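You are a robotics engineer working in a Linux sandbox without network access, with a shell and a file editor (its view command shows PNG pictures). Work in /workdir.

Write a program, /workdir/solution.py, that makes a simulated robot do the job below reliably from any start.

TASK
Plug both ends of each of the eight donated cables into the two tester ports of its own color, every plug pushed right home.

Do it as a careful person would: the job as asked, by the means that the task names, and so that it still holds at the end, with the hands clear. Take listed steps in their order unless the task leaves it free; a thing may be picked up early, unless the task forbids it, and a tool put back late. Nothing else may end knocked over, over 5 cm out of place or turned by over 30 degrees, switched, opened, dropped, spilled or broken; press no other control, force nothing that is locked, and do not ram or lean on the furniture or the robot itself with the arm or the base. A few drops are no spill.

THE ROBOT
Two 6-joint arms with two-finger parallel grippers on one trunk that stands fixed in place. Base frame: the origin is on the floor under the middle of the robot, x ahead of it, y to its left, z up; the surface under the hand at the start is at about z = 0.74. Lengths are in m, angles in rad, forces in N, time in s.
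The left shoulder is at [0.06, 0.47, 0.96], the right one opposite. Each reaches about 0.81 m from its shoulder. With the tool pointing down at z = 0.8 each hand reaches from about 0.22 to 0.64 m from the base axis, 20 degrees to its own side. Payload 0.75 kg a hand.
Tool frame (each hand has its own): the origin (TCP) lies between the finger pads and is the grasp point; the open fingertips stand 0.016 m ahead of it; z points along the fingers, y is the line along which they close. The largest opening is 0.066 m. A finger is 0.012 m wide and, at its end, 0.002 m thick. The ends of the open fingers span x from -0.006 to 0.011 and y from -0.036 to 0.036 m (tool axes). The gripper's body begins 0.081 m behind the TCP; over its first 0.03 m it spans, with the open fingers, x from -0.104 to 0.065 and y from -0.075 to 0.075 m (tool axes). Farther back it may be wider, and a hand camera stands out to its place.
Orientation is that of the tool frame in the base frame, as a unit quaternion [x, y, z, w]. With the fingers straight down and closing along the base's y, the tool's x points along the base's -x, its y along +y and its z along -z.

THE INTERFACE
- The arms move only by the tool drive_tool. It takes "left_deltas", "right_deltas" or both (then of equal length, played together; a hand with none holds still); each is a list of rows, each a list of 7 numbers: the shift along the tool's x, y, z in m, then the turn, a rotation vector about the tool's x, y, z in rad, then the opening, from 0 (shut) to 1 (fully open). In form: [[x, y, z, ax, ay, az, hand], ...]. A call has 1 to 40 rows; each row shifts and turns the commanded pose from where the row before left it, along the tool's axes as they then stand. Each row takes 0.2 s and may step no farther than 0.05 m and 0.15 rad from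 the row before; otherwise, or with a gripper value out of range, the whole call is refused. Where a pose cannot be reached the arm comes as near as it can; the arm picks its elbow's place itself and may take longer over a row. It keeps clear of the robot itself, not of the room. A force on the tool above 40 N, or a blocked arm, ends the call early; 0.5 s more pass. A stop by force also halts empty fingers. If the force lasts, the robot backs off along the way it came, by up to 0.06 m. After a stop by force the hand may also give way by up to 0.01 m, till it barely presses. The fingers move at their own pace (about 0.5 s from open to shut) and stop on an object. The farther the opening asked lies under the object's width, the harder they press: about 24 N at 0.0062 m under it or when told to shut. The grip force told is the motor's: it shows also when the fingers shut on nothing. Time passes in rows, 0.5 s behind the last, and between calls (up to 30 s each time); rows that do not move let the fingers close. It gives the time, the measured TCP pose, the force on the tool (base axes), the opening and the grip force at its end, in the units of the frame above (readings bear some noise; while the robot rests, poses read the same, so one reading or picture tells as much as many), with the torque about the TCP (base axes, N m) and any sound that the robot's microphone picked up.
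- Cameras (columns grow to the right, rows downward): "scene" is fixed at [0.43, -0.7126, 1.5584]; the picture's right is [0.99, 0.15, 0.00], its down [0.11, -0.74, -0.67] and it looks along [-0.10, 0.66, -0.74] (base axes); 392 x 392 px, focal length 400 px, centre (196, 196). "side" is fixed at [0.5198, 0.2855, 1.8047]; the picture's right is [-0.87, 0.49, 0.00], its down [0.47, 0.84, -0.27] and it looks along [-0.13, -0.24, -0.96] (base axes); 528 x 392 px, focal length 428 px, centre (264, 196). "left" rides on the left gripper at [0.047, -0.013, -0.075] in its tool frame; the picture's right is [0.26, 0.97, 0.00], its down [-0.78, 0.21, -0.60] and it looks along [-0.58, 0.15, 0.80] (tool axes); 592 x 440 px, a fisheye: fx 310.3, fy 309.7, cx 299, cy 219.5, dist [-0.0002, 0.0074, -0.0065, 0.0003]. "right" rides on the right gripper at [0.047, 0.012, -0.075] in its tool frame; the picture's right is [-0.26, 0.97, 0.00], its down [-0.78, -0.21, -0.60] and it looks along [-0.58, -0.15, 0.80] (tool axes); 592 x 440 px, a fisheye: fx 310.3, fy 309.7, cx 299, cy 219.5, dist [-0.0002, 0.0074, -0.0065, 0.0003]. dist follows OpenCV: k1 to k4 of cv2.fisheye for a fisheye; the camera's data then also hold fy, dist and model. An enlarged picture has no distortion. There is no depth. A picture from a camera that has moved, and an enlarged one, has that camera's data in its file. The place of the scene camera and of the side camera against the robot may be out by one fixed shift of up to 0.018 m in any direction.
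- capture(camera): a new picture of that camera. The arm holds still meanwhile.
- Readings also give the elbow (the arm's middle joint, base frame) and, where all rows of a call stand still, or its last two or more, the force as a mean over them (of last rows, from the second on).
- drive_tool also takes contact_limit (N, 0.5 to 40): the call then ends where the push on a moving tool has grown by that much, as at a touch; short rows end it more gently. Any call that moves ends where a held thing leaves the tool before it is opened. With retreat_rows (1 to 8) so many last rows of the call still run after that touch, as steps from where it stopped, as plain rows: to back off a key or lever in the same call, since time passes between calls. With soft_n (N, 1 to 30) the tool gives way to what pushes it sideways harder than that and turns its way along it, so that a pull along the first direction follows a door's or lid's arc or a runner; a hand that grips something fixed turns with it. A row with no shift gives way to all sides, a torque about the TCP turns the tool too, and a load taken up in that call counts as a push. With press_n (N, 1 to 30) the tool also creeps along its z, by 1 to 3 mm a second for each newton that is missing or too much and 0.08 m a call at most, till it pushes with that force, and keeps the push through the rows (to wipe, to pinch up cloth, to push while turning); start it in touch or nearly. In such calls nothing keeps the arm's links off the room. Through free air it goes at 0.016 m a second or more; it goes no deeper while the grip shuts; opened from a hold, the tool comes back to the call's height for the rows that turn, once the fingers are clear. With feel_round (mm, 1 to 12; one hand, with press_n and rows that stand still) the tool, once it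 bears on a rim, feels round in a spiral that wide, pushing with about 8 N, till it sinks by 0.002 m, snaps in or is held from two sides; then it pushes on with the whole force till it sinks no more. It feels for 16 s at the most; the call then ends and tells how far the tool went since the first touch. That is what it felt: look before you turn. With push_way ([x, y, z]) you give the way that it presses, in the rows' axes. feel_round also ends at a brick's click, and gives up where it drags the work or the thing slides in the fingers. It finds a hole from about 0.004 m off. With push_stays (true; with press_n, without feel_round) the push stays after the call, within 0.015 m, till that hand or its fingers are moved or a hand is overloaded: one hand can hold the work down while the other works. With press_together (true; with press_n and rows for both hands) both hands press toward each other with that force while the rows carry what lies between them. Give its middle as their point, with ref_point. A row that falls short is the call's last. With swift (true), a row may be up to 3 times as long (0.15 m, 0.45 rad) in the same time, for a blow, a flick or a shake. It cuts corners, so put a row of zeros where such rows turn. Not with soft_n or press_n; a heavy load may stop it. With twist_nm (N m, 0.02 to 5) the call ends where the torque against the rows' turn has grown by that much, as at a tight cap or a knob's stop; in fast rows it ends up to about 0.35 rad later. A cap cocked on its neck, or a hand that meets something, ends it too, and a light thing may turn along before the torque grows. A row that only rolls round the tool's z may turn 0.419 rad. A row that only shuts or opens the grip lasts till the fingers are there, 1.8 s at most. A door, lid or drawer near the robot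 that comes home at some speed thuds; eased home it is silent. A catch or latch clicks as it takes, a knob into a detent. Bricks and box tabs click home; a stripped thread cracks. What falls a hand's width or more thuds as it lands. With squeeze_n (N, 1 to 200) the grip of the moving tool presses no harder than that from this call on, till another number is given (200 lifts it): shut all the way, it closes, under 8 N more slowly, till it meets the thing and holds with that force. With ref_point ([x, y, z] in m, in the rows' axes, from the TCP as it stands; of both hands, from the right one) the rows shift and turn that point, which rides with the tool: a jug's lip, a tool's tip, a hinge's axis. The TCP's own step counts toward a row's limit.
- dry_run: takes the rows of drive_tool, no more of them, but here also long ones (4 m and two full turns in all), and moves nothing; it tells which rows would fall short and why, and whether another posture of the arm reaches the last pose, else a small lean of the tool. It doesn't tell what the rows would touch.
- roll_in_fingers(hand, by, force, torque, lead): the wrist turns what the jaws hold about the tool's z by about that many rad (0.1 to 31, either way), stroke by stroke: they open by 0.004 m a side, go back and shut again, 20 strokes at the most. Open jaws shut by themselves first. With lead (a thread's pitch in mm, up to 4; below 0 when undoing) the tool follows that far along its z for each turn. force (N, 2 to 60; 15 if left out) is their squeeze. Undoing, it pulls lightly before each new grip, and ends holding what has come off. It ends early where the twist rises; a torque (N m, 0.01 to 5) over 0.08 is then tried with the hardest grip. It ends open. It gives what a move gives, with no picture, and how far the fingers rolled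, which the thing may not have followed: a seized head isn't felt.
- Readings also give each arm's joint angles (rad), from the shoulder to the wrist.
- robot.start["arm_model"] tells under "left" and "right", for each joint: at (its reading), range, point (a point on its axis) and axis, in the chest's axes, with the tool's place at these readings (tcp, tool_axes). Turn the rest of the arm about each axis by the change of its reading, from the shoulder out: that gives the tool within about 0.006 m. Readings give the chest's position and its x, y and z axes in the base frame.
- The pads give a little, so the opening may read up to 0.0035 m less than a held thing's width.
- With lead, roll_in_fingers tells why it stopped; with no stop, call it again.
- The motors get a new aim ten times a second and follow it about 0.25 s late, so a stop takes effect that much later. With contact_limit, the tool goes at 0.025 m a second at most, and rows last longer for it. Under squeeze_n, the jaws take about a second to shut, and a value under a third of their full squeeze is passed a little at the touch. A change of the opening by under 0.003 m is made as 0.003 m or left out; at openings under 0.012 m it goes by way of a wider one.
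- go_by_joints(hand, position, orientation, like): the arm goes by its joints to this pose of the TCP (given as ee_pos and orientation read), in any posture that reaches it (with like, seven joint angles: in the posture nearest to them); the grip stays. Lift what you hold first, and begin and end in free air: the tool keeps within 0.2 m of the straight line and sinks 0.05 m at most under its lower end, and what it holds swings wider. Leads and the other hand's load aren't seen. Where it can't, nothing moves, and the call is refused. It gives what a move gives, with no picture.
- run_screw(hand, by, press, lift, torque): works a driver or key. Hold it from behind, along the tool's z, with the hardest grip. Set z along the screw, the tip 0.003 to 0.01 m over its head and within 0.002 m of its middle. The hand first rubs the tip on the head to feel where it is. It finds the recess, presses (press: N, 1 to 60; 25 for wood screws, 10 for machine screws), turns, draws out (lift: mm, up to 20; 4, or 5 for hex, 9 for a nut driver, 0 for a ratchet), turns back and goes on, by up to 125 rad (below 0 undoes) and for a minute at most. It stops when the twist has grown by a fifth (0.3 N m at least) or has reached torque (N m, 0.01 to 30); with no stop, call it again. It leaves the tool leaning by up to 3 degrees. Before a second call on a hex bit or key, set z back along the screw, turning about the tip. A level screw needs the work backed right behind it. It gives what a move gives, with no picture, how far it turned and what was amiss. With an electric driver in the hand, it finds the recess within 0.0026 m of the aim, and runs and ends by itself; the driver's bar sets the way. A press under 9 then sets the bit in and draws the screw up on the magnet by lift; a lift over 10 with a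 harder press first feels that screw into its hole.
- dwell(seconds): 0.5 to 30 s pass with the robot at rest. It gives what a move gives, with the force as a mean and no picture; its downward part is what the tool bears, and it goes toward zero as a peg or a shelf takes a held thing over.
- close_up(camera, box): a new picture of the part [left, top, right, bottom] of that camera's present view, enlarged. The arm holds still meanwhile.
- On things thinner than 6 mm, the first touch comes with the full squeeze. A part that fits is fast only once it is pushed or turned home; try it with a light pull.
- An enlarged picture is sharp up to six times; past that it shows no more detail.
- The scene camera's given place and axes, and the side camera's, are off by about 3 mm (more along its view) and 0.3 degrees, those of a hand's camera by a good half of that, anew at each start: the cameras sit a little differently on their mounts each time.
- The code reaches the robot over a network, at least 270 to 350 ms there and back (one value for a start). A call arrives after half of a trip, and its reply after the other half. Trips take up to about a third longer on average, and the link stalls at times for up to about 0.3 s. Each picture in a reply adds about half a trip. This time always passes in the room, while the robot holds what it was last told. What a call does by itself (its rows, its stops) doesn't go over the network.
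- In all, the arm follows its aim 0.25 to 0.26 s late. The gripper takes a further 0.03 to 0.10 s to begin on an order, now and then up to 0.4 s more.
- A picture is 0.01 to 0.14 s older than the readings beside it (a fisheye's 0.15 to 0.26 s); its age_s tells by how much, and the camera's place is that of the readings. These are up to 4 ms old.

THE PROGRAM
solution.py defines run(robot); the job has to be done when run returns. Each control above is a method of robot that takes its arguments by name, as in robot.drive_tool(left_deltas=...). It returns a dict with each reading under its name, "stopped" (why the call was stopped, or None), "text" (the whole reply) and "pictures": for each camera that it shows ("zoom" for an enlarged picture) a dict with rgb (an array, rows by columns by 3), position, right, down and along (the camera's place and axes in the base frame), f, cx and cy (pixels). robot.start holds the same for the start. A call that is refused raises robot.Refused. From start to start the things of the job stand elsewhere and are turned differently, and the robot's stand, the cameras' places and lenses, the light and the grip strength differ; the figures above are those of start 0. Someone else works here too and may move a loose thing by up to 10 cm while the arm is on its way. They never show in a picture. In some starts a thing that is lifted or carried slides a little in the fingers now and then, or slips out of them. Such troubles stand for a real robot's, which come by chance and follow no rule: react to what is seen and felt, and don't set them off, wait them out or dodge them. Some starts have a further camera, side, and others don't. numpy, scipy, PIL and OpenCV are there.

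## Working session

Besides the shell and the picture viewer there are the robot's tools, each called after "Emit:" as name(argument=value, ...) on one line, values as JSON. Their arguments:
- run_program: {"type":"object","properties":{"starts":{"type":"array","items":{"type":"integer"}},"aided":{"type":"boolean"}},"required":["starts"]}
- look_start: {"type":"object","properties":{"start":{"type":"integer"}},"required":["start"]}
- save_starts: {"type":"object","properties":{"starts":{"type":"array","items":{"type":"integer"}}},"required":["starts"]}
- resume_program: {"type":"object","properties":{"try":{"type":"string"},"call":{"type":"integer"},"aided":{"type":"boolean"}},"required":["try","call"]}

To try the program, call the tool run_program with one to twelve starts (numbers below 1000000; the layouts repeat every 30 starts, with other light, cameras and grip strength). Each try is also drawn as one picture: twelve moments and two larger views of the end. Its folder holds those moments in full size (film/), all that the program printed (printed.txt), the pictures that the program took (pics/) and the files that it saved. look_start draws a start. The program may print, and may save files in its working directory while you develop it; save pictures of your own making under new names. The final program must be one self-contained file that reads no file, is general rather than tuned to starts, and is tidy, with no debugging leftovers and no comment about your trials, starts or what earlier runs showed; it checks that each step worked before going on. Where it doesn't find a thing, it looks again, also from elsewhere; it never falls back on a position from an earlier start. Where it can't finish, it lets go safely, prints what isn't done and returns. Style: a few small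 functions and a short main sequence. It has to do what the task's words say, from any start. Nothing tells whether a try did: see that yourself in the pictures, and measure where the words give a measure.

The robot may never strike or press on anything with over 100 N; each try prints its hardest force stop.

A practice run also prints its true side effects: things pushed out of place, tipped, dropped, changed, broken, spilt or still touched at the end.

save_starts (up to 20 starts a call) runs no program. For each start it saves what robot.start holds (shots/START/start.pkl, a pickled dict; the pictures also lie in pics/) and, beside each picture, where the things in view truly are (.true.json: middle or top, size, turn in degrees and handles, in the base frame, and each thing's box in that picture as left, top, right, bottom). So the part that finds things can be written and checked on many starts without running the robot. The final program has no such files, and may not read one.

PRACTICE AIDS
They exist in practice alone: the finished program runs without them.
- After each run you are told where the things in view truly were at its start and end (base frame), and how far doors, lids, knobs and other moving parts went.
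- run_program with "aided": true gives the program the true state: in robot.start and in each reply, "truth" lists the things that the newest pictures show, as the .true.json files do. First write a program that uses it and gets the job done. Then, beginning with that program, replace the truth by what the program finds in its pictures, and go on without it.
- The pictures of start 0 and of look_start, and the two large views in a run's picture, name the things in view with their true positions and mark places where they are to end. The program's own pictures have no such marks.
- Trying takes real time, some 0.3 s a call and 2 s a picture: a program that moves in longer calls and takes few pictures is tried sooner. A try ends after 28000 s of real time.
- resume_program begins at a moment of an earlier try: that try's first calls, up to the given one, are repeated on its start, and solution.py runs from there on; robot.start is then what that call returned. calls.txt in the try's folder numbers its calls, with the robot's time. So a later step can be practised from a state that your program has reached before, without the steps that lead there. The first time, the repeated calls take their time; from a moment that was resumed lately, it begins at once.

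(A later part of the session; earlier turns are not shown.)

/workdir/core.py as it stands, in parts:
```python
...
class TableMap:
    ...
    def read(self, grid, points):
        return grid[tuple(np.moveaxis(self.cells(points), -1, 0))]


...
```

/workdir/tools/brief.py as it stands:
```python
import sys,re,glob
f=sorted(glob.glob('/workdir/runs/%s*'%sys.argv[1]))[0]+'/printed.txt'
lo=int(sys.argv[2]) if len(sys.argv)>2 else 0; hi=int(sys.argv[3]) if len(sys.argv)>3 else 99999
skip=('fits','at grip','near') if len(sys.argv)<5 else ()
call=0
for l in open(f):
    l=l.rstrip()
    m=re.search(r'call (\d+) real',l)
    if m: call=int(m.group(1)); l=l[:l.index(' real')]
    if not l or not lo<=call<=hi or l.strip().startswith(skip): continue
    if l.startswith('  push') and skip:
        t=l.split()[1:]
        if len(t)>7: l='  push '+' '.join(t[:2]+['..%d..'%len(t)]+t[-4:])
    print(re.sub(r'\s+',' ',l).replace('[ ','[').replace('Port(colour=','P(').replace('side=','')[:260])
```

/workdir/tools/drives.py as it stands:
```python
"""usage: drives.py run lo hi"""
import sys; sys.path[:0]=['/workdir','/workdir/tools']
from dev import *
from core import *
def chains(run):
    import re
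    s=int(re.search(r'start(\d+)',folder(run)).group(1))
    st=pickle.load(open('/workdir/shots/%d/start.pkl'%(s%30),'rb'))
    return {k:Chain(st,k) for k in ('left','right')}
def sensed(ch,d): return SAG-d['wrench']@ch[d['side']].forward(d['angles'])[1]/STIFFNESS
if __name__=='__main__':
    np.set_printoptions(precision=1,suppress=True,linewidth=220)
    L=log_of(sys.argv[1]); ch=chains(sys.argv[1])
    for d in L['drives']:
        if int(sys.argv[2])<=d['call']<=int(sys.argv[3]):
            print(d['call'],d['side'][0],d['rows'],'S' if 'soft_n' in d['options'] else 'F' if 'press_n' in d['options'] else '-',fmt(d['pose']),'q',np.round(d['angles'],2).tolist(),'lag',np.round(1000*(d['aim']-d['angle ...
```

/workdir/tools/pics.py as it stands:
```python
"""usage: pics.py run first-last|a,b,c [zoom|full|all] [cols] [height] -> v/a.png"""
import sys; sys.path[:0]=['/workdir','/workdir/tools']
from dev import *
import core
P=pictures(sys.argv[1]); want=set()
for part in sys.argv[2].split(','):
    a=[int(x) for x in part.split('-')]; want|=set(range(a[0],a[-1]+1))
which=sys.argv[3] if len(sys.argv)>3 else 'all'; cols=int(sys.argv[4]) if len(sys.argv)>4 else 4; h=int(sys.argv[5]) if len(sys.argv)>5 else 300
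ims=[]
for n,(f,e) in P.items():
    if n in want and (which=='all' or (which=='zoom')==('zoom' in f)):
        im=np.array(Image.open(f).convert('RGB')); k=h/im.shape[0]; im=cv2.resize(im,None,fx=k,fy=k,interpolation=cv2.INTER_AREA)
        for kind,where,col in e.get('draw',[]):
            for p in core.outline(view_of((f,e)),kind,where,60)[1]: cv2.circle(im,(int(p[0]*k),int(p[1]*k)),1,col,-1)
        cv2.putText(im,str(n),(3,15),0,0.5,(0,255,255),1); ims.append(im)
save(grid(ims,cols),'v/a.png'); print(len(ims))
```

View /workdir/v/a.png

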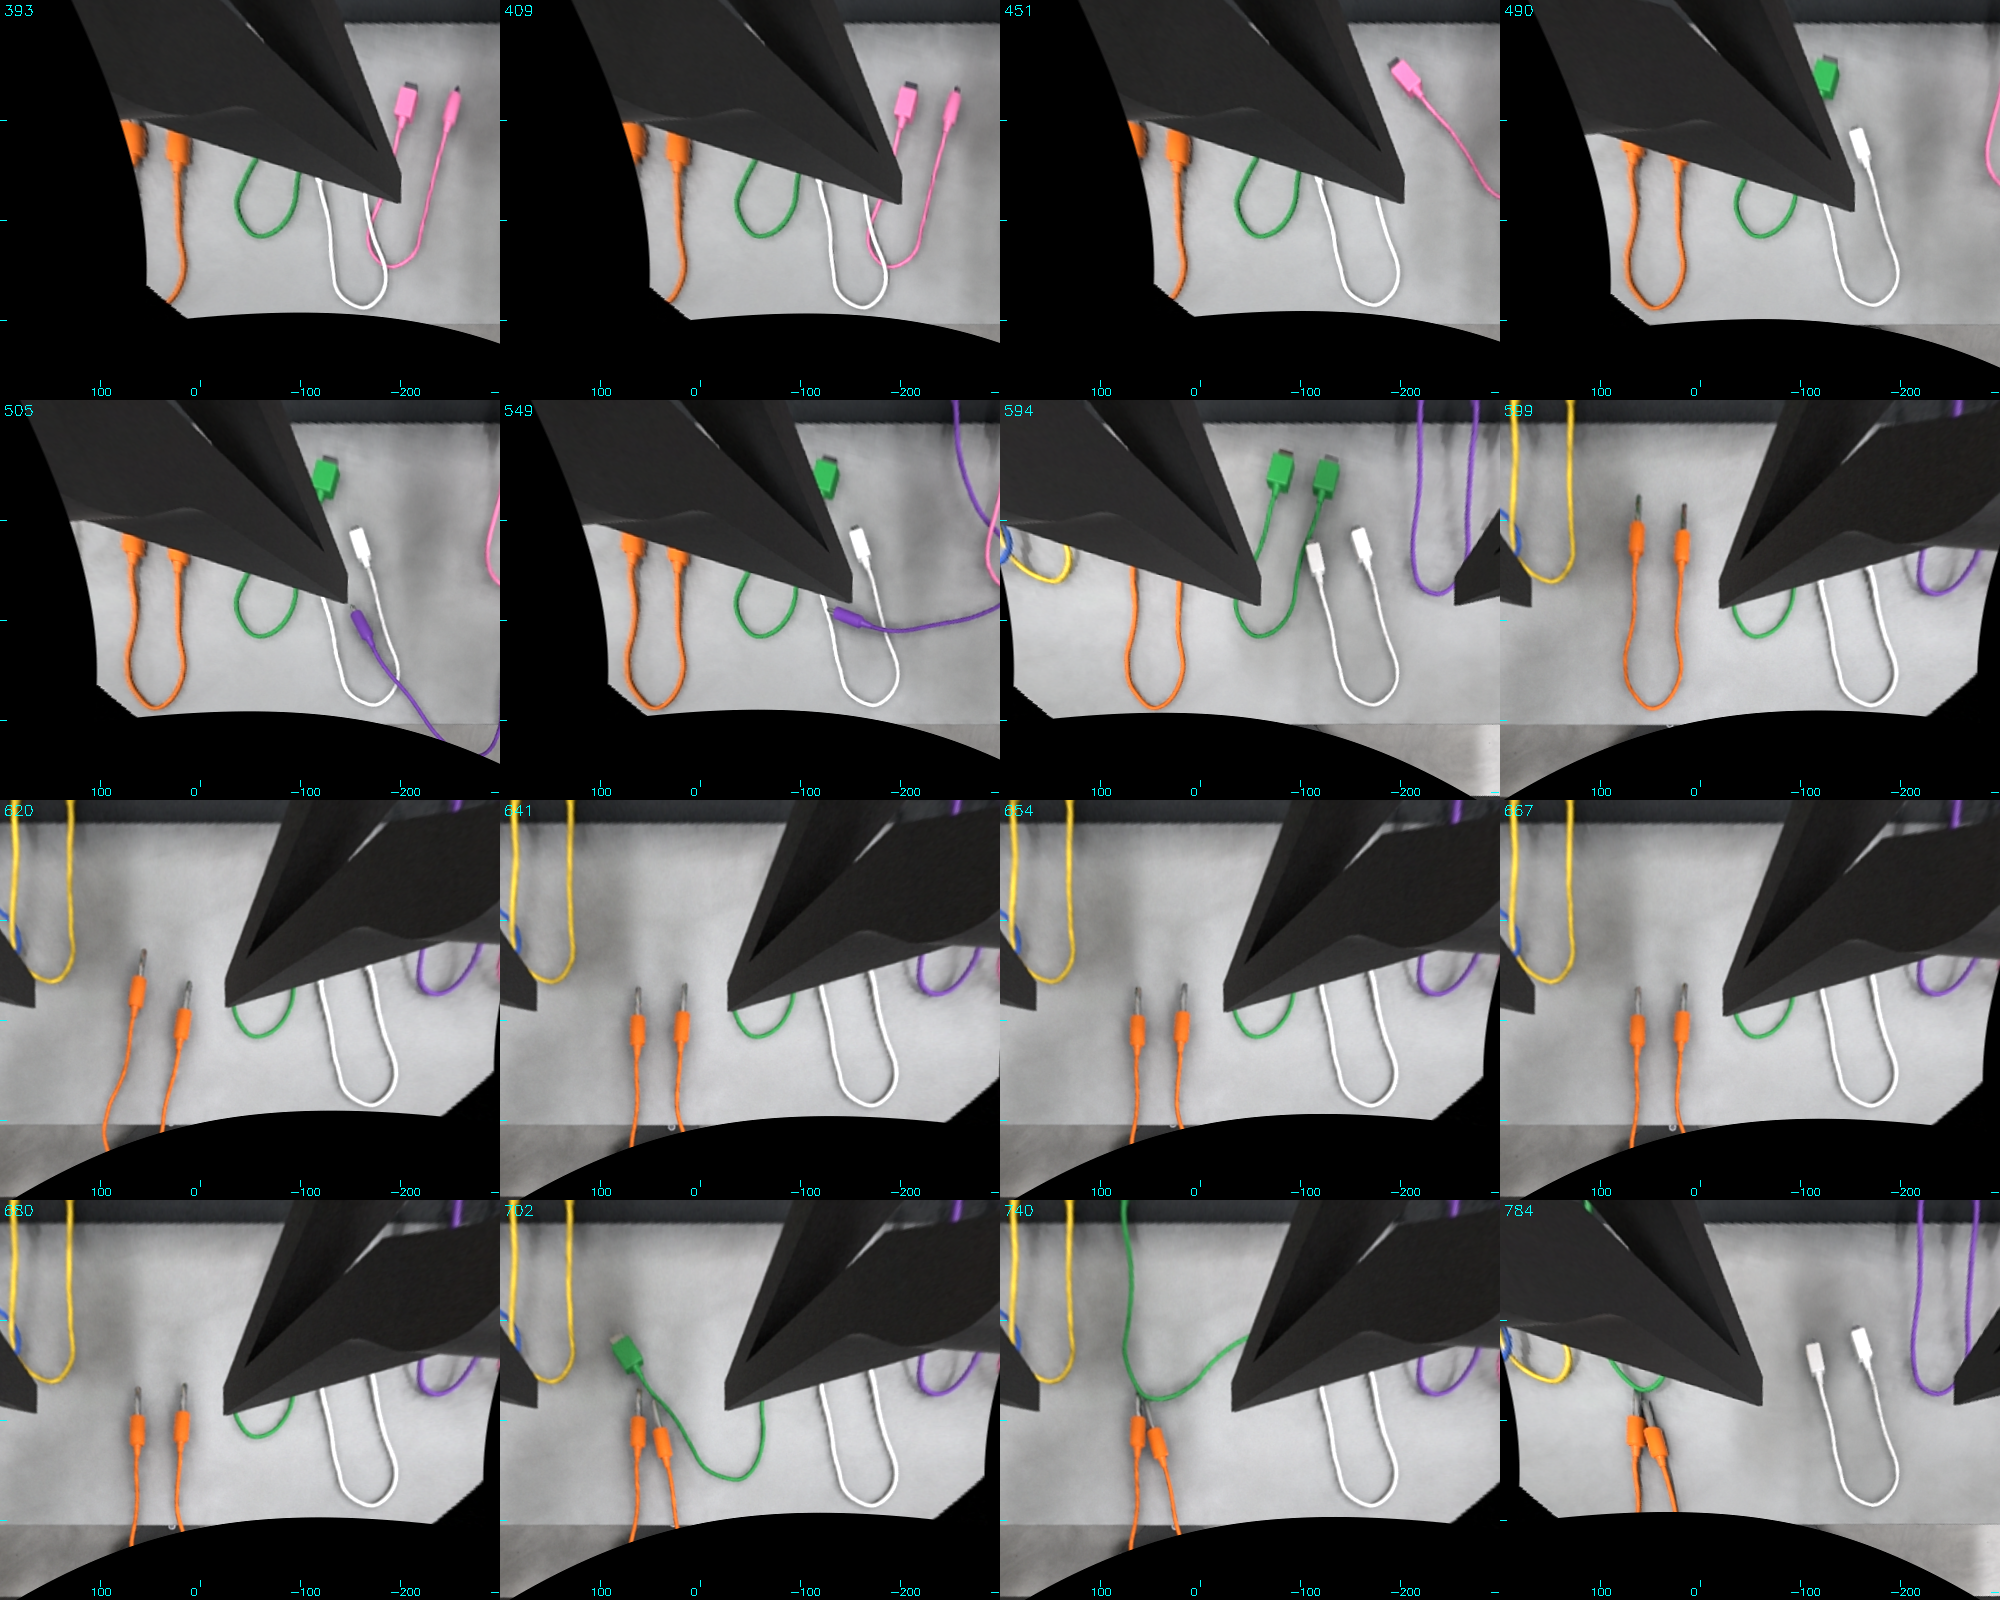

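```bash
cd /workdir && python3 tools/brief.py 027_start44 690 1110 | grep -v -e port -e measure| cut -c1-200;  python3 tools/maps.py 027_start44 690-1110 -250 250 4; cp v/a.png v/b.png; python3 tools/brief.py 027_start39 640 830 | grep -v -e port -e measure| cut -c1-200; python3 tools/maps.py 027_start39 600-830 -250 250 4
```

```text
white t=1226 call 741
green t=1228 call 744
 survey 2 gre(-67 -21 22) gre(-51 -58 29) ora(-94 31 -7) ora(-82 59 -7)
 clear orange
 inspect large jack [-96. 32.1 7.4 -0. -0. -6.2] share 0.93
 to [-215. 30. 0.] right tilt 14 skew 0
 width 13.6 of 14.7 along -2.0 gaps [12. 12.]
green t=1259 call 760
 survey 2 gre(-68 -21 22) gre(-50 -59 29) ora(-174 65 -15) ora(-206 24 -7)
 clear orange
 inspect large jack [-177.5 67. 7.4 -0. -0. -12.9] share 0.92
 to [-215. 70. 0.] left tilt 14 skew 0
 width 13.6 of 14.7 along -2.0 gaps [12. 12.]
green t=1291 call 776
 survey 2 gre(-67 -21 22) gre(-50 -59 29) ora(-208 72 0) ora(-206 24 -7)
 inspect video [-71.3 -22.2 5.9 -0. -0. 24. ] share 0.89
 insert P(3, 1) right effort 39 tilt 40 roll 0
 width 19.8 of 21.0 along -2.0 gaps [12. 12.]
 push 0.3,0.2,-0.3@0/13 0.7,0.7,0.2@0/14 ..12.. 5.0,0.3,0.4@9/24 6.8,0.4,0.6@11/20 9.4,0.3,0.5@10/20 SNAP
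green t=1355 call 814
 survey 4 gre(-33 -68 157) ora(-209 25 -7) ora(-208 72 0)
 inspect video [-25.4 -66.9 5.9 0. 0. 9.8] share 0.95
 SETBACK the plug is out of reach
green t=1381 call 827
 survey 4 gre(-32 -68 157) ora(-209 25 -7) ora(-209 72 0)
 inspect video [-31.6 -74.2 17.6 78. -6.1 6.7] share 0.55
 SETBACK the plug is out of reach
green t=1413 call 843
 survey 4 gre(-32 -68 157) ora(-208 25 -7) ora(-208 71 0)
 inspect video [-31.5 -74.1 17.6 77.4 -6.4 6.6] share 0.55
 SETBACK the plug is out of reach
green t=1445 call 859
 survey 4 gre(-32 -68 157) ora(-208 25 -7) ora(-208 72 0)
 inspect video [-25.1 -66.7 5.9 0. 0. 9.8] share 0.95
 SETBACK the plug is out of reach
orange t=1477 call 875
 missed by 9 876
 survey 2 gre(-22 -67 7) ora(-208 72 0) ora(-208 25 -7)
 clear green
 inspect video [-25. -66.7 5.9 -0. -0. 9.7] share 0.93
 SETBACK there is no place to lay the plug
orange t=1489 call 882
 survey 2 gre(-22 -67 7) ora(-208 72 0) ora(-207 25 -7)
 clear green
 inspect video [-25.1 -66.6 5.9 0. 0. 9.8] share 0.95
 SETBACK there is no place to lay the plug
orange t=1509 call 892
 survey 2 gre(-22 -67 7) ora(-208 25 -7) ora(-208 72 0)
 clear green
 inspect video [-25. -66.5 5.9 -0. 0. 9.7] share 0.93
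 SETBACK there is no place to lay the plug
orange t=1529 call 902
 survey 2 gre(-22 -67 7) ora(-208 72 0) ora(-207 25 -7)
 clear green
 inspect video [-24.9 -66.5 5.9 -0. -0. 9.7] share 0.91
 SETBACK there is no place to lay the plug
red t=1549 call 912
blue t=1563 call 916
yellow t=1566 call 919
pink t=1570 call 922
purple t=1577 call 926
white t=1581 call 929
green t=1584 call 932
 survey 4 gre(-32 -68 157) ora(-208 25 -7) ora(-209 72 0)
 inspect video [-25.2 -66.6 5.9 0. 0. 9.8] share 0.95
 SETBACK the plug is out of reach
green t=1615 call 948
 survey 4 gre(-22 -67 7) ora(-209 25 -7) ora(-208 72 0)
 inspect video [-24.8 -66.5 5.9 -0. -0. 9.7] share 0.89
 insert P(3, -1) right effort 32 tilt 40 roll 0
 width 19.8 of 21.0 along -2.0 gaps [12. 12.]
 push -0.4,-0.6,-0.6@0/8 0.5,-0.1,-0.5@0/11 ..13.. 4.7,0.8,0.1@10/17 7.2,0.5,0.0@12/13 8.9,0.5,0.1@11/17 SNAP
green t=1697 call 995
orange t=1699 call 998
 survey 2 ora(-208 72 0) ora(-208 25 -7)
 inspect large jack [-209.9 25.9 7.4 -0. -0. -6.5] share 0.93
 insert P(4, -1) right effort 29 tilt 14 roll 12
 width 13.6 of 14.7 along -2.0 gaps [12. 12.]
 push 0.6,1.1,-0.8@0/9 1.3,0.4,-1.1@0/9 ..26.. 24.2,0.7,0.4@16/32 24.6,0.5,0.2@17/36 25.0,0.5,0.0@18/37 no
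orange t=1781 call 1049
 askew [-9.7 0.4 -0.4 0.2 -0.3 -0.2] [20.3 0.2 -0.2] share 0.31
 press width 5.2 tilt 25 [0.3 -0.4 0.2 0.1 0.2 0.2]
 push 20.2,-0.3,-1.3@0/8 20.3,-0.0,-1.1@2/11 ..15.. 20.6,0.2,-1.4@23/34 20.9,0.3,-1.2@26/31 21.1,0.3,-1.1@28/36 no
orange t=1829 call 1078
 askew [-3. -0.1 0.8 0.2 0.5 0.7] [27. 0.4 0.4] share 0.26
 press width 5.2 tilt 25 [0.2 -0.1 0.1 -0.1 0.2 0. ]
 push 26.7,-0.3,0.1@0/13 26.8,-0.3,-0.3@2/15 ..14.. 27.4,0.1,-0.2@22/32 27.5,-0.0,-0.2@24/34 30.7,-0.8,0.4@26/31 SNAP
orange t=1873 call 1105
 survey 2 ora(-198 68 97)
 inspect large jack [-198.6 65.3 7.4 -0. -0. 99.3] share 0.93
 insert P(4, 1) right effort 29 tilt 45 roll 0
 width 13.4 of 14.7 along -2.0 gaps [12. 12.]
 missed by 198 1119
 SETBACK the arm fell short
 missed by 144 1121
 recover the arm fell short
 missed by 114 1122
 recover the arm fell short
 missed by 118 1124
 recover the arm fell short
15
white t=1095 call 640
green t=1097 call 643
 survey 4 gre(-96 -21 37) gre(-79 -51 -165) ora(-100 30 22) ora(-125 76 22)
 clear orange
 inspect large jack [-128. 75. 7.4 -0. -0. 22. ] share 0.92
 to [-215. 80. 0.] left tilt 14 skew 0
 width 13.3 of 14.7 along -2.0 gaps [12. 12.]
green t=1146 call 666
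 survey 4 gre(-96 -22 29) gre(-70 -45 37) ora(-184 29 7) ora(-207 82 7)
 clear orange
 inspect large jack [-187.2 30.4 7.4 -0. -0. 7.8] share 0.93
 to [-215. 30. 0.] left tilt 14 skew 0
 width 13.3 of 14.7 along -2.0 gaps [12. 12.]
green t=1188 call 687
 survey 4 gre(-95 -21 37) gre(-78 -50 -165) ora(-206 82 7) ora(-211 30 0)
 inspect video [-98.6 -23.2 5.9 -0. 0. 34.7] share 0.96
 to [-145. 20. 0.] right tilt 40 skew 0
 width 19.7 of 21.0 along -2.0 gaps [12. 11.]
green t=1226 call 707
 survey 2 gre(-135 24 45) gre(-57 -38 29) ora(-211 30 0) ora(-205 84 15)
 inspect video [-137.8 23.5 5.9 0. -0. 46.4] share 0.95
 insert P(3, 1) left effort 32 tilt 29 roll 0
 width 19.7 of 21.0 along -2.0 gaps [12. 12.]
 push 0.4,0.0,0.6@0/10 0.9,-0.3,0.3@0/14 ..14.. 5.2,0.4,0.1@13/25 7.7,0.7,0.2@15/24 9.5,0.9,-0.0@13/29 SNAP
green t=1298 call 748
 survey 4 gre(-22 -66 7) ora(-212 30 0) ora(-206 82 7)
 inspect video [-24.6 -65.8 5.9 -0. -0. 12.1] share 0.95
 to [-145. 20. 0.] right tilt 40 skew 0
 SETBACK the fingers met something
green t=1332 call 767
 survey 4 gre(-31 -92 150) ora(-211 30 0) ora(-205 82 7)
 inspect video [-27.2 -92.3 5.9 -0. 0. -3.6] share 0.75
 SETBACK the plug is out of reach
green t=1366 call 784
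 survey 4 gre(-24 -94 0) ora(-212 30 0) ora(-206 83 7)
 inspect video [-27.5 -92.9 6.2 -0.1 2.5 -3.2] share 0.90
 to [-145. 20. 0.] right tilt 40 skew 0
 SETBACK the fingers met something
green t=1406 call 806
 survey 4 gre(-39 -109 -172) ora(-211 30 0) ora(-206 82 7)
 inspect video [-24. -109.6 -4.2 -1.5 -14.3 -15.2] share 0.55
 to [-145. -10. 172.4] right tilt -20 skew 0
 SETBACK the fingers met something
orange t=1454 call 829
 survey 2 ora(-210 30 0) ora(-204 84 15)
 inspect large jack [-213.9 31.2 7.4 -0. -0. 1.4] share 0.92
 insert P(4, -1) right effort 34 tilt 45 roll 12
 width 13.3 of 14.7 along -2.0 gaps [12. 12.]
 push 0.2,0.9,0.0@0/11 1.0,0.8,-0.1@0/12 ..25.. 25.5,0.9,0.3@12/22 27.1,0.9,0.4@12/22 28.4,0.9,0.4@12/22 SNAP
8
```

View /workdir/v/a.png

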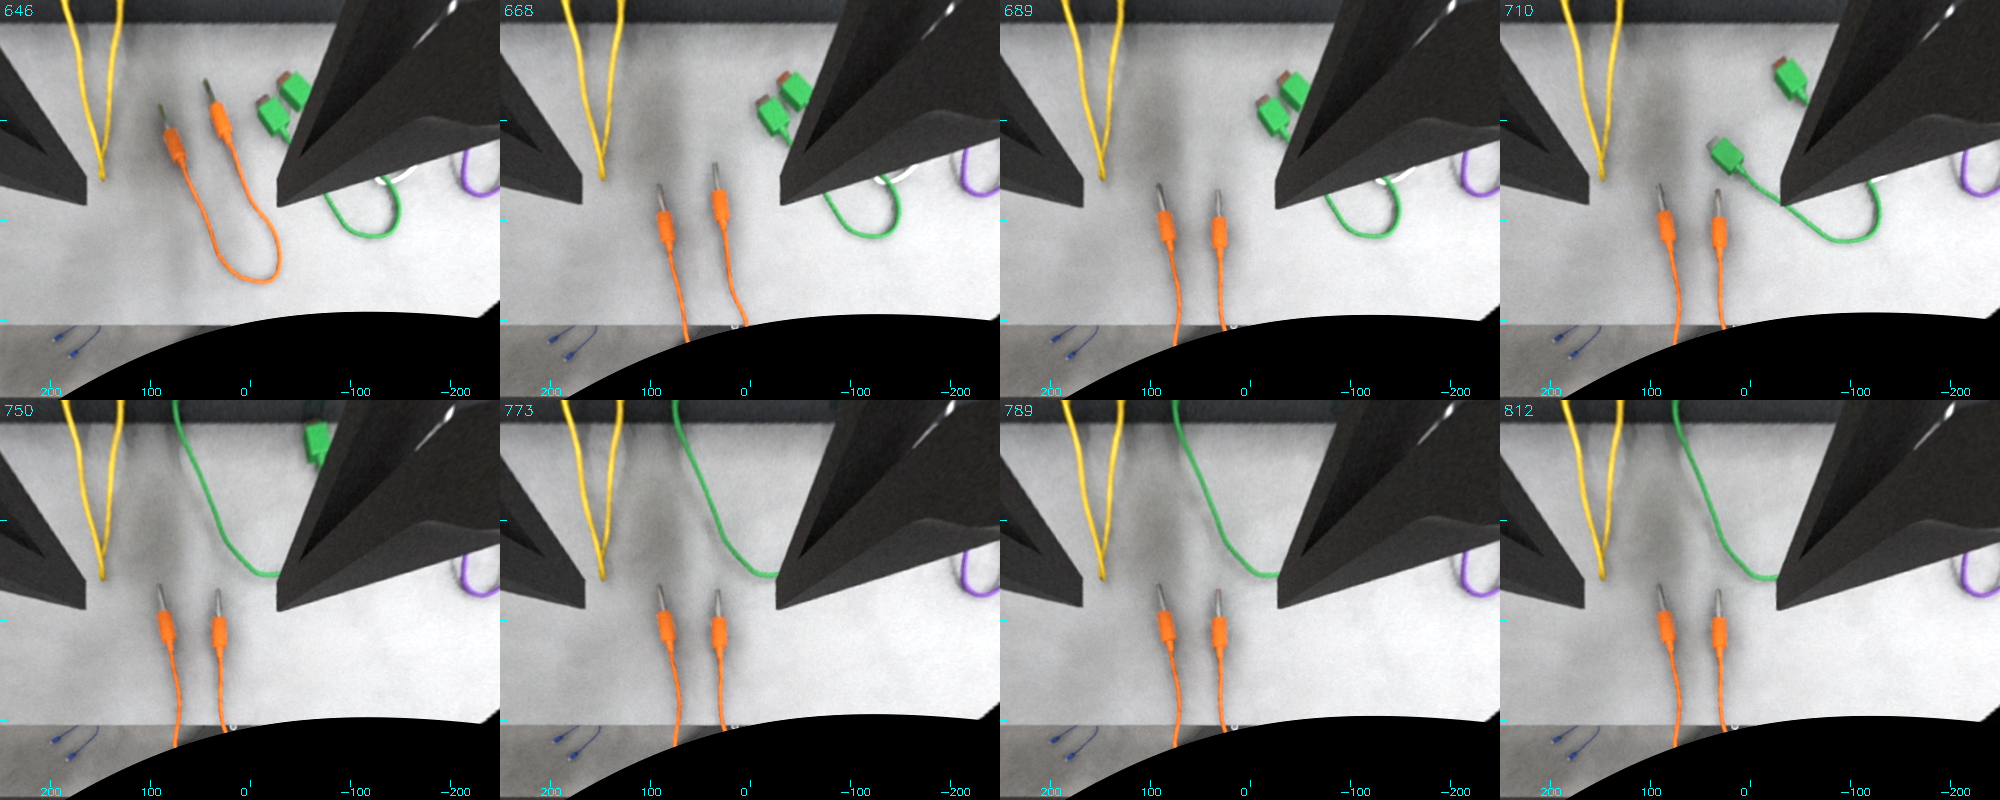

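```bash
cd /workdir && python3 tools/brief.py 027_start39 748 790 full | cut -c1-200;  python3 tools/drives.py 027_start39 756 768 | cut -c1-260; python3 tools/pics.py 027_start39 757-761,780-783,797-800 all 4 330
```

```text
green t=1298 call 748
 survey 4 gre(-22 -66 7) ora(-212 30 0) ora(-206 82 7)
 fits [0.95 0.89 0.9 0.43 0.41]
 inspect video [-24.6 -65.8 5.9 -0. -0. 12.1] share 0.95
 to [-145. 20. 0.] right tilt 40 skew 0
 at grip [-5. 4.9 -6.5 -0.7 -0.5 0. ] None
 SETBACK the fingers met something
green t=1332 call 767
 port 1 [0.1 0.2 0.1 -0. 0. -0.5] share 0.31
 port -1 [0. 0. 0. 0. 0. 0.] share 0.00
 survey 4 gre(-31 -92 150) ora(-211 30 0) ora(-205 82 7)
 fits [0.68 0.36 0.19 0.72 0.31]
 fits [0.75 0.72 0.44 0.47 0.33]
 inspect video [-27.2 -92.3 5.9 -0. 0. -3.6] share 0.75
 SETBACK the plug is out of reach
green t=1366 call 784
 port 1 [0.5 0.4 -0. -0. -0. -0.1] share 0.31
 port -1 [0. 0. 0. 0. 0. 0.] share 0.00
 survey 4 gre(-24 -94 0) ora(-212 30 0) ora(-206 83 7)
 fits [0.81 0.9 0.52 0.88 0.18]
 inspect video [-27.5 -92.9 6.2 -0.1 2.5 -3.2] share 0.90
 to [-145. 20. 0.] right tilt 40 skew 0
 at grip [1.4 1.6 -10.9 0.5 -0.4 -0. ] stopped in row 5 (right hand): the force on the tool changed by as much as was asked; the commanded pose now lies on the row's line, as far along as the tool got
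 SETBACK the fingers met something
756 r 14 - [-201.2  -76.   185.6 -179.1    0.2 -180. ] q [0.99, 0.6, 1.13, -0.04, 1.44, 0.91] lag [  0   2 -15   7   4  -2] sensed [  5 -12 -17   2 -42   0] F [ -7. -11.  -2.] w65.8 
758 r 8 - [ -70.9  -73.3   82.   179.9   39.5 -172.6] q [0.96, 0.76, 1.38, -0.85, 0.69, 1.32] lag [  2  -4  19 -18   0  19] sensed [-7  1  6  4  6  1] F [1. 2. 2.] w49.6 
761 r 5 - [ -49.5  -71.4   41.   179.7   40.  -168. ] q [0.92, 0.86, 1.34, -0.91, 0.57, 1.3] lag [ 2  6 -4 -6  1  5] sensed [  3   1   0   2 -11   3] F [-3. -3.  4.] w29.6 
762 r 5 S [ -45.8  -70.    32.8  179.9   40.  -167.6] q [0.91, 0.89, 1.32, -0.91, 0.56, 1.29] lag [ -5   7 -16  10   5  -8] sensed [  7  -3 -11  -6 -27  -1] F [-8. -9.  5.] w29.6 
763 r 6 S [ -44.   -70.    35.2 -180.    39.9 -168.2] q [0.91, 0.89, 1.31, -0.9, 0.58, 1.28] lag [-5  5 -8  3 -2 -4] sensed [  1  -4 -10  -7 -25  -3] F [-8. -8.  4.] w29.6 
764 r 5 S [ -44.5  -69.7   34.4  179.6   40.  -168.1] q [0.91, 0.89, 1.31, -0.91, 0.56, 1.29] lag [-4  5 -9  2  4 -6] sensed [  2  -1  -8  -5 -22  -2] F [-8. -8.  5.] w29.6 
765 r 5 S [ -34.2  -62.9   28.2  179.3   40.5 -167.9] q [0.9, 0.93, 1.25, -0.89, 0.56, 1.26] lag [-10  19 -11   1   6  -4] sensed [ -2   5  -8  -4 -29   0] F [-11. -10.   8.] w29.9 
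766 r 3 - [ -34.3  -60.4   28.4  179.6   40.5 -167.6] q [0.9, 0.94, 1.23, -0.89, 0.57, 1.25] lag [-13  13   2  -7  -1   8] sensed [ -6   5  -5  -4 -22  -3] F [-9. -8.  8.] w38.6 
767 r 6 - [ -47.6  -64.9   94.6  180.    40.  -167.5] q [0.92, 0.78, 1.3, -0.78, 0.65, 1.13] lag [  2 -27  -8  -1   1  -2] sensed [  8 -21 -10  -7  -8  -2] F [-0. -2. -5.] w38.9 
768 r 16 - [-203.4 -367.3  252.1  179.1    0.3 -179.9] q [0.44, -0.13, 1.94, -0.01, 1.33, 0.35] lag [ 3  2 -6 -8  9 10] sensed [-4 -5  9 -2 22  0] F [5. 3. 1.] w38.9 
7
```

View /workdir/v/a.png

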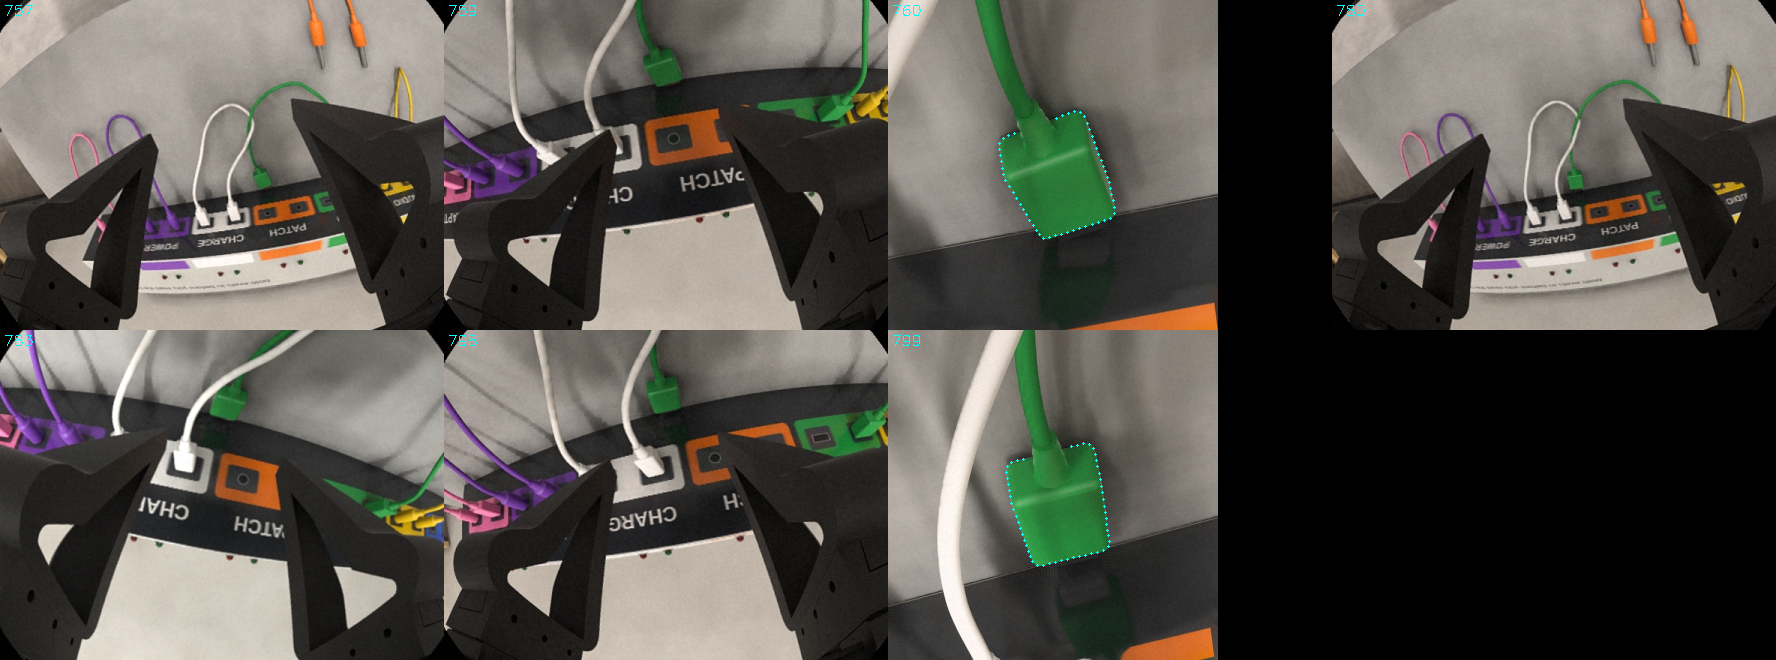

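```bash
cd /workdir && cat > tools/t_twin.py <<'EOF'
import sys,glob,re
import numpy as np
C=("red","blue","yellow","green","orange","white","purple","pink")
rows=[]
for pre in sys.argv[1:]:
  for d in sorted(glob.glob('/workdir/runs/%s*'%pre)):
    L=open(d+'/printed.txt').read().splitlines(); col=None; last=None; pend=None; call=0
    for l in L:
        m=re.search(r'^(\w+) t=\d+ call (\d+)',l)
        if m: col=m.group(1); call=int(m.group(2))
        if l.startswith(' survey'):
            ps=[tuple(map(int,x)) for x in re.findall(col[:3]+r'\((-?\d+) (-?\d+) (-?\d+)\)',l)]
            if pend and pend[0]==col and len(ps)==1: rows.append((d[-2:],call,*pend,ps[0]))
            pend=None; last=ps
        m=re.search(r'inspect .*\[\s*(\S+)\s+(\S+)',l)
        if m: at=(float(m.group(1)),float(m.group(2)))
        m=re.search(r'insert Port\(colour=(\d), side=(-?\d)',l)
        if m and last and len(last)==2:
            a,b=sorted(last,key=lambda p:np.hypot(p[0]-at[0],p[1]-at[1]))
            pend=(col,int(m.group(1)),int(m.group(2)),a,b)
        if 'SETBACK' in l: pend=None
for s,call,col,c,side,a,b,n in sorted(rows,key=lambda r:r[3]):
    py=(3.5-c)*90+side*22.5
    f=lambda p:"(%4d %4d %4d)"%(p[0],side*(p[1]-py),side*p[2])
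    print(s,"%4d"%call,col[:3],f(a),"twin",f(b),"->",f(n),'!' if n[0]>-45 or abs(n[2])>70 else '')
EOF
python3 tools/t_twin.py 027
```

```text
31   91 red ( -92 -106  -37) twin (-126 -138  -37) -> (-122 -139  -52) 
34   91 red (-128 -102    0) twin (-128 -146    0) -> ( -83 -152  -45) 
35   92 red (-120  -71  -29) twin (-139 -103  -15) -> (-126 -120  -52) 
36   84 red ( -69  -93   15) twin ( -62 -139   15) -> ( -61 -137   -7) 
37   94 red (-103  -95   -7) twin (-117 -140   -7) -> (-103 -146  -52) 
39   60 red (-113  -89   29) twin (-109 -117   37) -> ( -67 -106  -37) 
40   87 red (-137  -95   22) twin (-135 -142 -172) -> (-117 -127  -59) 
41   91 red (-159  -94   15) twin (-151 -118    7) -> ( -79 -149  -45) 
42   80 red (-130 -106   29) twin (-106 -132   37) -> ( -69 -147  -29) 
43   78 red ( -69  -89    0) twin ( -74 -132    0) -> ( -53 -138  -37) 
44   91 red (-120  -90  -22) twin (-143 -129  -22) -> (-141 -130  -22) 
45   92 red (-143 -151   -7) twin (-155 -194   -7) -> (-153 -204  -82) !
31  228 blu (-173   -7  -15) twin (-222  -74  -22) -> (-222  -74  -22) 
34  307 blu (-207   90   15) twin (-189  -47  -15) -> ( -93 -120  -52) 
35  236 blu (-182   65   45) twin (-119  -44   -7) -> ( -60  -67  -75) !
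36  189 blu (-192   53   37) twin (-140  -67    0) -> (-120  -75  -45) 
37  243 blu (-218  102   45) twin (-202  -75  -15) -> (-227 -114  -89) !
40  329 blu (-190  109   29) twin (-198  -45  -22) -> (-134 -111  -75) !
41  237 blu (-194  105    0) twin (-174   86   15) -> (-178  103  105) !
42  179 blu (-199  104   37) twin (-208  -79  -22) -> (-183 -113  -82) !
43  193 blu (-146    3   -7) twin (-189  -73  -22) -> (-189  -73  -22) 
44  340 blu (-216  118   37) twin (-209  -46  -15) -> (-161 -110  -82) !
45  361 blu (-219  113   37) twin (-198  -46  -15) -> (-145 -111  -75) !
31  332 yel ( -53   15    7) twin ( -56  -29    7) -> ( -30  -42   -7) !
34  197 yel ( -56   56   15) twin ( -95  -67  -29) -> ( -84  -79  -37) 
35  341 yel ( -76  -17  -52) twin (-123  -26  -59) -> ( -88  -83  -45) 
36  280 yel ( -77  -10    0) twin ( -85  -50    0) -> ( -60  -70  -29) 
37  346 yel (-198   46   37) twin (-142  -77    0) -> (-123  -81  -59) 
39  207 yel ( -86  -22   -7) twin (-105  -45  -37) -> ( -76  -58  -82) !
40  210 yel ( -47   51    7) twin ( -85  -44  -15) -> ( -72  -59  -22) 
41  344 yel ( -47   -6  -22) twin ( -71  -44  -22) -> ( -45  -62  -22) 
42  363 yel (-156  -12  -59) twin (-155  -44  -45) -> (-148  -47  -75) !
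43  282 yel ( -72    0    0) twin ( -78  -44    0) -> ( -51  -64  -22) 
44  216 yel ( -84   34    7) twin ( -86  -50  -22) -> ( -29  -55  -22) !
45  237 yel ( -86   17    7) twin (-129  -97  -22) -> (-126 -103  -52) 
31  690 gre ( -47 -136   -7) twin ( -44 -182   -7) -> ( -60 -148  -37) 
34  806 gre (-133    1   29) twin ( -66 -133  -15) -> ( -63 -130  -37) 
35  738 gre (-134    4   29) twin ( -86 -166  -29) -> ( -82 -164  -52) 
36  676 gre ( -49 -132    0) twin ( -45 -176    0) -> ( -38 -178  -37) !
37  697 gre ( -49 -108  -15) twin ( -53 -154  -15) -> ( -51 -152  -45) 
39  748 gre (-135  -43   45) twin ( -57 -105   29) -> ( -22 -133    7) !
40  808 gre ( -55  -82   -7) twin ( -58 -127   -7) -> ( -50 -127  -37) 
41  729 gre ( -57 -109    0) twin ( -52 -154    0) -> ( -49 -150  -37) 
42  924 gre (-123    7   29) twin ( -97 -115   -7) -> ( -90 -115  -52) 
43  759 gre (-128 -101    0) twin (-115 -143    0) -> (-108 -143  -59) 
44  814 gre ( -67  -88   22) twin ( -50 -126   29) -> ( -33 -135  157) !
45  819 gre (-105  -99   -7) twin (-103 -144    0) -> ( -92 -148  -59) 
31  903 ora (-140    0    0) twin (-208 -139  -45) -> (-200 -140  -97) !
34  903 ora (-191  -99  -15) twin (-205 -134   -7) -> (-191 -132  -97) !
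35  916 ora (-221 -109  -15) twin (-209 -128    0) -> (-197 -134  -82) !
36  892 ora (-208 -111  -15) twin (-205 -139   -7) -> (-197 -135  -97) !
37  878 ora (-210  -97  -15) twin (-204 -116    0) -> (-193 -123  -97) !
39  885 ora (-210  -97    0) twin (-204 -151  -15) -> (-198 -143  -97) !
40  907 ora (-207 -114  -15) twin (-201 -156  -15) -> (-197 -145  -97) !
41 1050 ora (-208 -108  -15) twin (-210 -140    0) -> (-198 -134  -97) !
42 1087 ora (-205  -96   -7) twin (-207 -142    0) -> (-195 -136  -97) !
43  858 ora (-196  -98   -7) twin (-201 -148    0) -> (-194 -141  -82) !
44 1105 ora (-208  -92    7) twin (-208 -139    0) -> (-198 -135  -97) !
45  953 ora (-215 -132  -22) twin (-204 -153   -7) -> (-200 -141  -97) !
31  785 whi (-112  -10    0) twin (-118  -56    0) -> ( -75  -88  -45) 
34  658 whi (-121  -22  -15) twin (-138  -64  -15) -> (-129  -74  -45) 
35  817 whi (-124    3  -15) twin (-138  -42   -7) -> ( -91  -99  -52) 
36  763 whi (-132  -35   59) twin ( -41 -144   22) -> ( -21 -136   -7) !
37  777 whi (-125  154   37) twin (-143  -42  -37) -> ( -82  -90  -45) 
39  596 whi ( -80   -1   15) twin ( -79  -49   15) -> ( -28  -57   -7) !
40  696 whi (-125    3   15) twin (-123  -42   15) -> ( -63  -72  -22) 
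41  815 whi (-124  150   37) twin (-129  -38  -29) -> ( -73  -86  -37) 
42  625 whi ( -94   15   29) twin (-103  -35  -22) -> ( -74  -48  -82) !
43  630 whi (-115    7    7) twin (-117  -38    7) -> ( -58  -76  -29) 
44  659 whi ( -52   -1   15) twin ( -55  -42   15) -> ( -24  -41    7) !
45  688 whi ( -76    3    7) twin ( -80  -42    0) -> ( -39  -61  -15) !
31  543 pur (-214  110   37) twin (-213  -77  -22) -> (-187  -93  -75) !
34  564 pur (-164  128   29) twin (-200  -65  -29) -> (-178  -81  -59) 
35  547 pur (-173  100   29) twin (-203  -87  -29) -> (-197 -100  -67) 
36  552 pur (-134    0  -15) twin (-197  -79  -29) -> (-180  -77  -75) !
37  576 pur (-211   74   22) twin (-203  -77  -15) -> (-170  -93  -82) !
39  458 pur (-174  117   37) twin (-191  -77  -37) -> (-174 -105  -75) !
40  593 pur (-212   93   29) twin (-203  -78  -22) -> (-184  -88  -75) !
41  594 pur (-212  105   37) twin (-205  -66  -15) -> (-179  -80  -82) !
42  768 pur (-191   76   45) twin (-124  -45    0) -> ( -63  -92  -29) 
43  532 pur (-205   69   22) twin (-213  -78  -22) -> (-188  -79  -82) !
44  574 pur (-214   68   29) twin (-204  -78  -15) -> (-183 -106  -75) !
45  608 pur (-210   96   29) twin (-201  -66  -22) -> (-172  -82  -75) !
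31  447 pin ( -76  -95   -7) twin ( -86 -139   -7) -> ( -68 -143  -45) 
34  409 pin (-100  -95    0) twin (-110 -140   -7) -> ( -99 -145  -59) 
35  449 pin ( -85  -85   15) twin ( -82 -131    7) -> ( -56 -132  -37) 
36  400 pin (-144  -85   -7) twin (-156 -129   -7) -> (-143 -152  -67) 
37  476 pin ( -38 -149    0) twin ( -45 -194    0) -> ( -42 -192  -37) !
39  360 pin (-141 -107    0) twin (-152 -152    0) -> (-135 -161  -75) !
40  493 pin ( -70  -86   29) twin ( -63 -132  180) -> ( -40 -127  -29) !
41  470 pin ( -42 -157    0) twin ( -53 -202    0) -> ( -54 -201  -37) 
42  492 pin ( -45 -161    7) twin ( -52 -207    0) -> ( -50 -206  -37) 
43  417 pin ( -58  -76    0) twin ( -68 -120    0) -> ( -59 -125  -22) 
44  452 pin ( -34  -77    0) twin ( -38 -123    7) -> ( -36 -120  -29) !
45  505 pin ( -82  -98    0) twin ( -83 -142    0) -> ( -64 -145  -45) 
```

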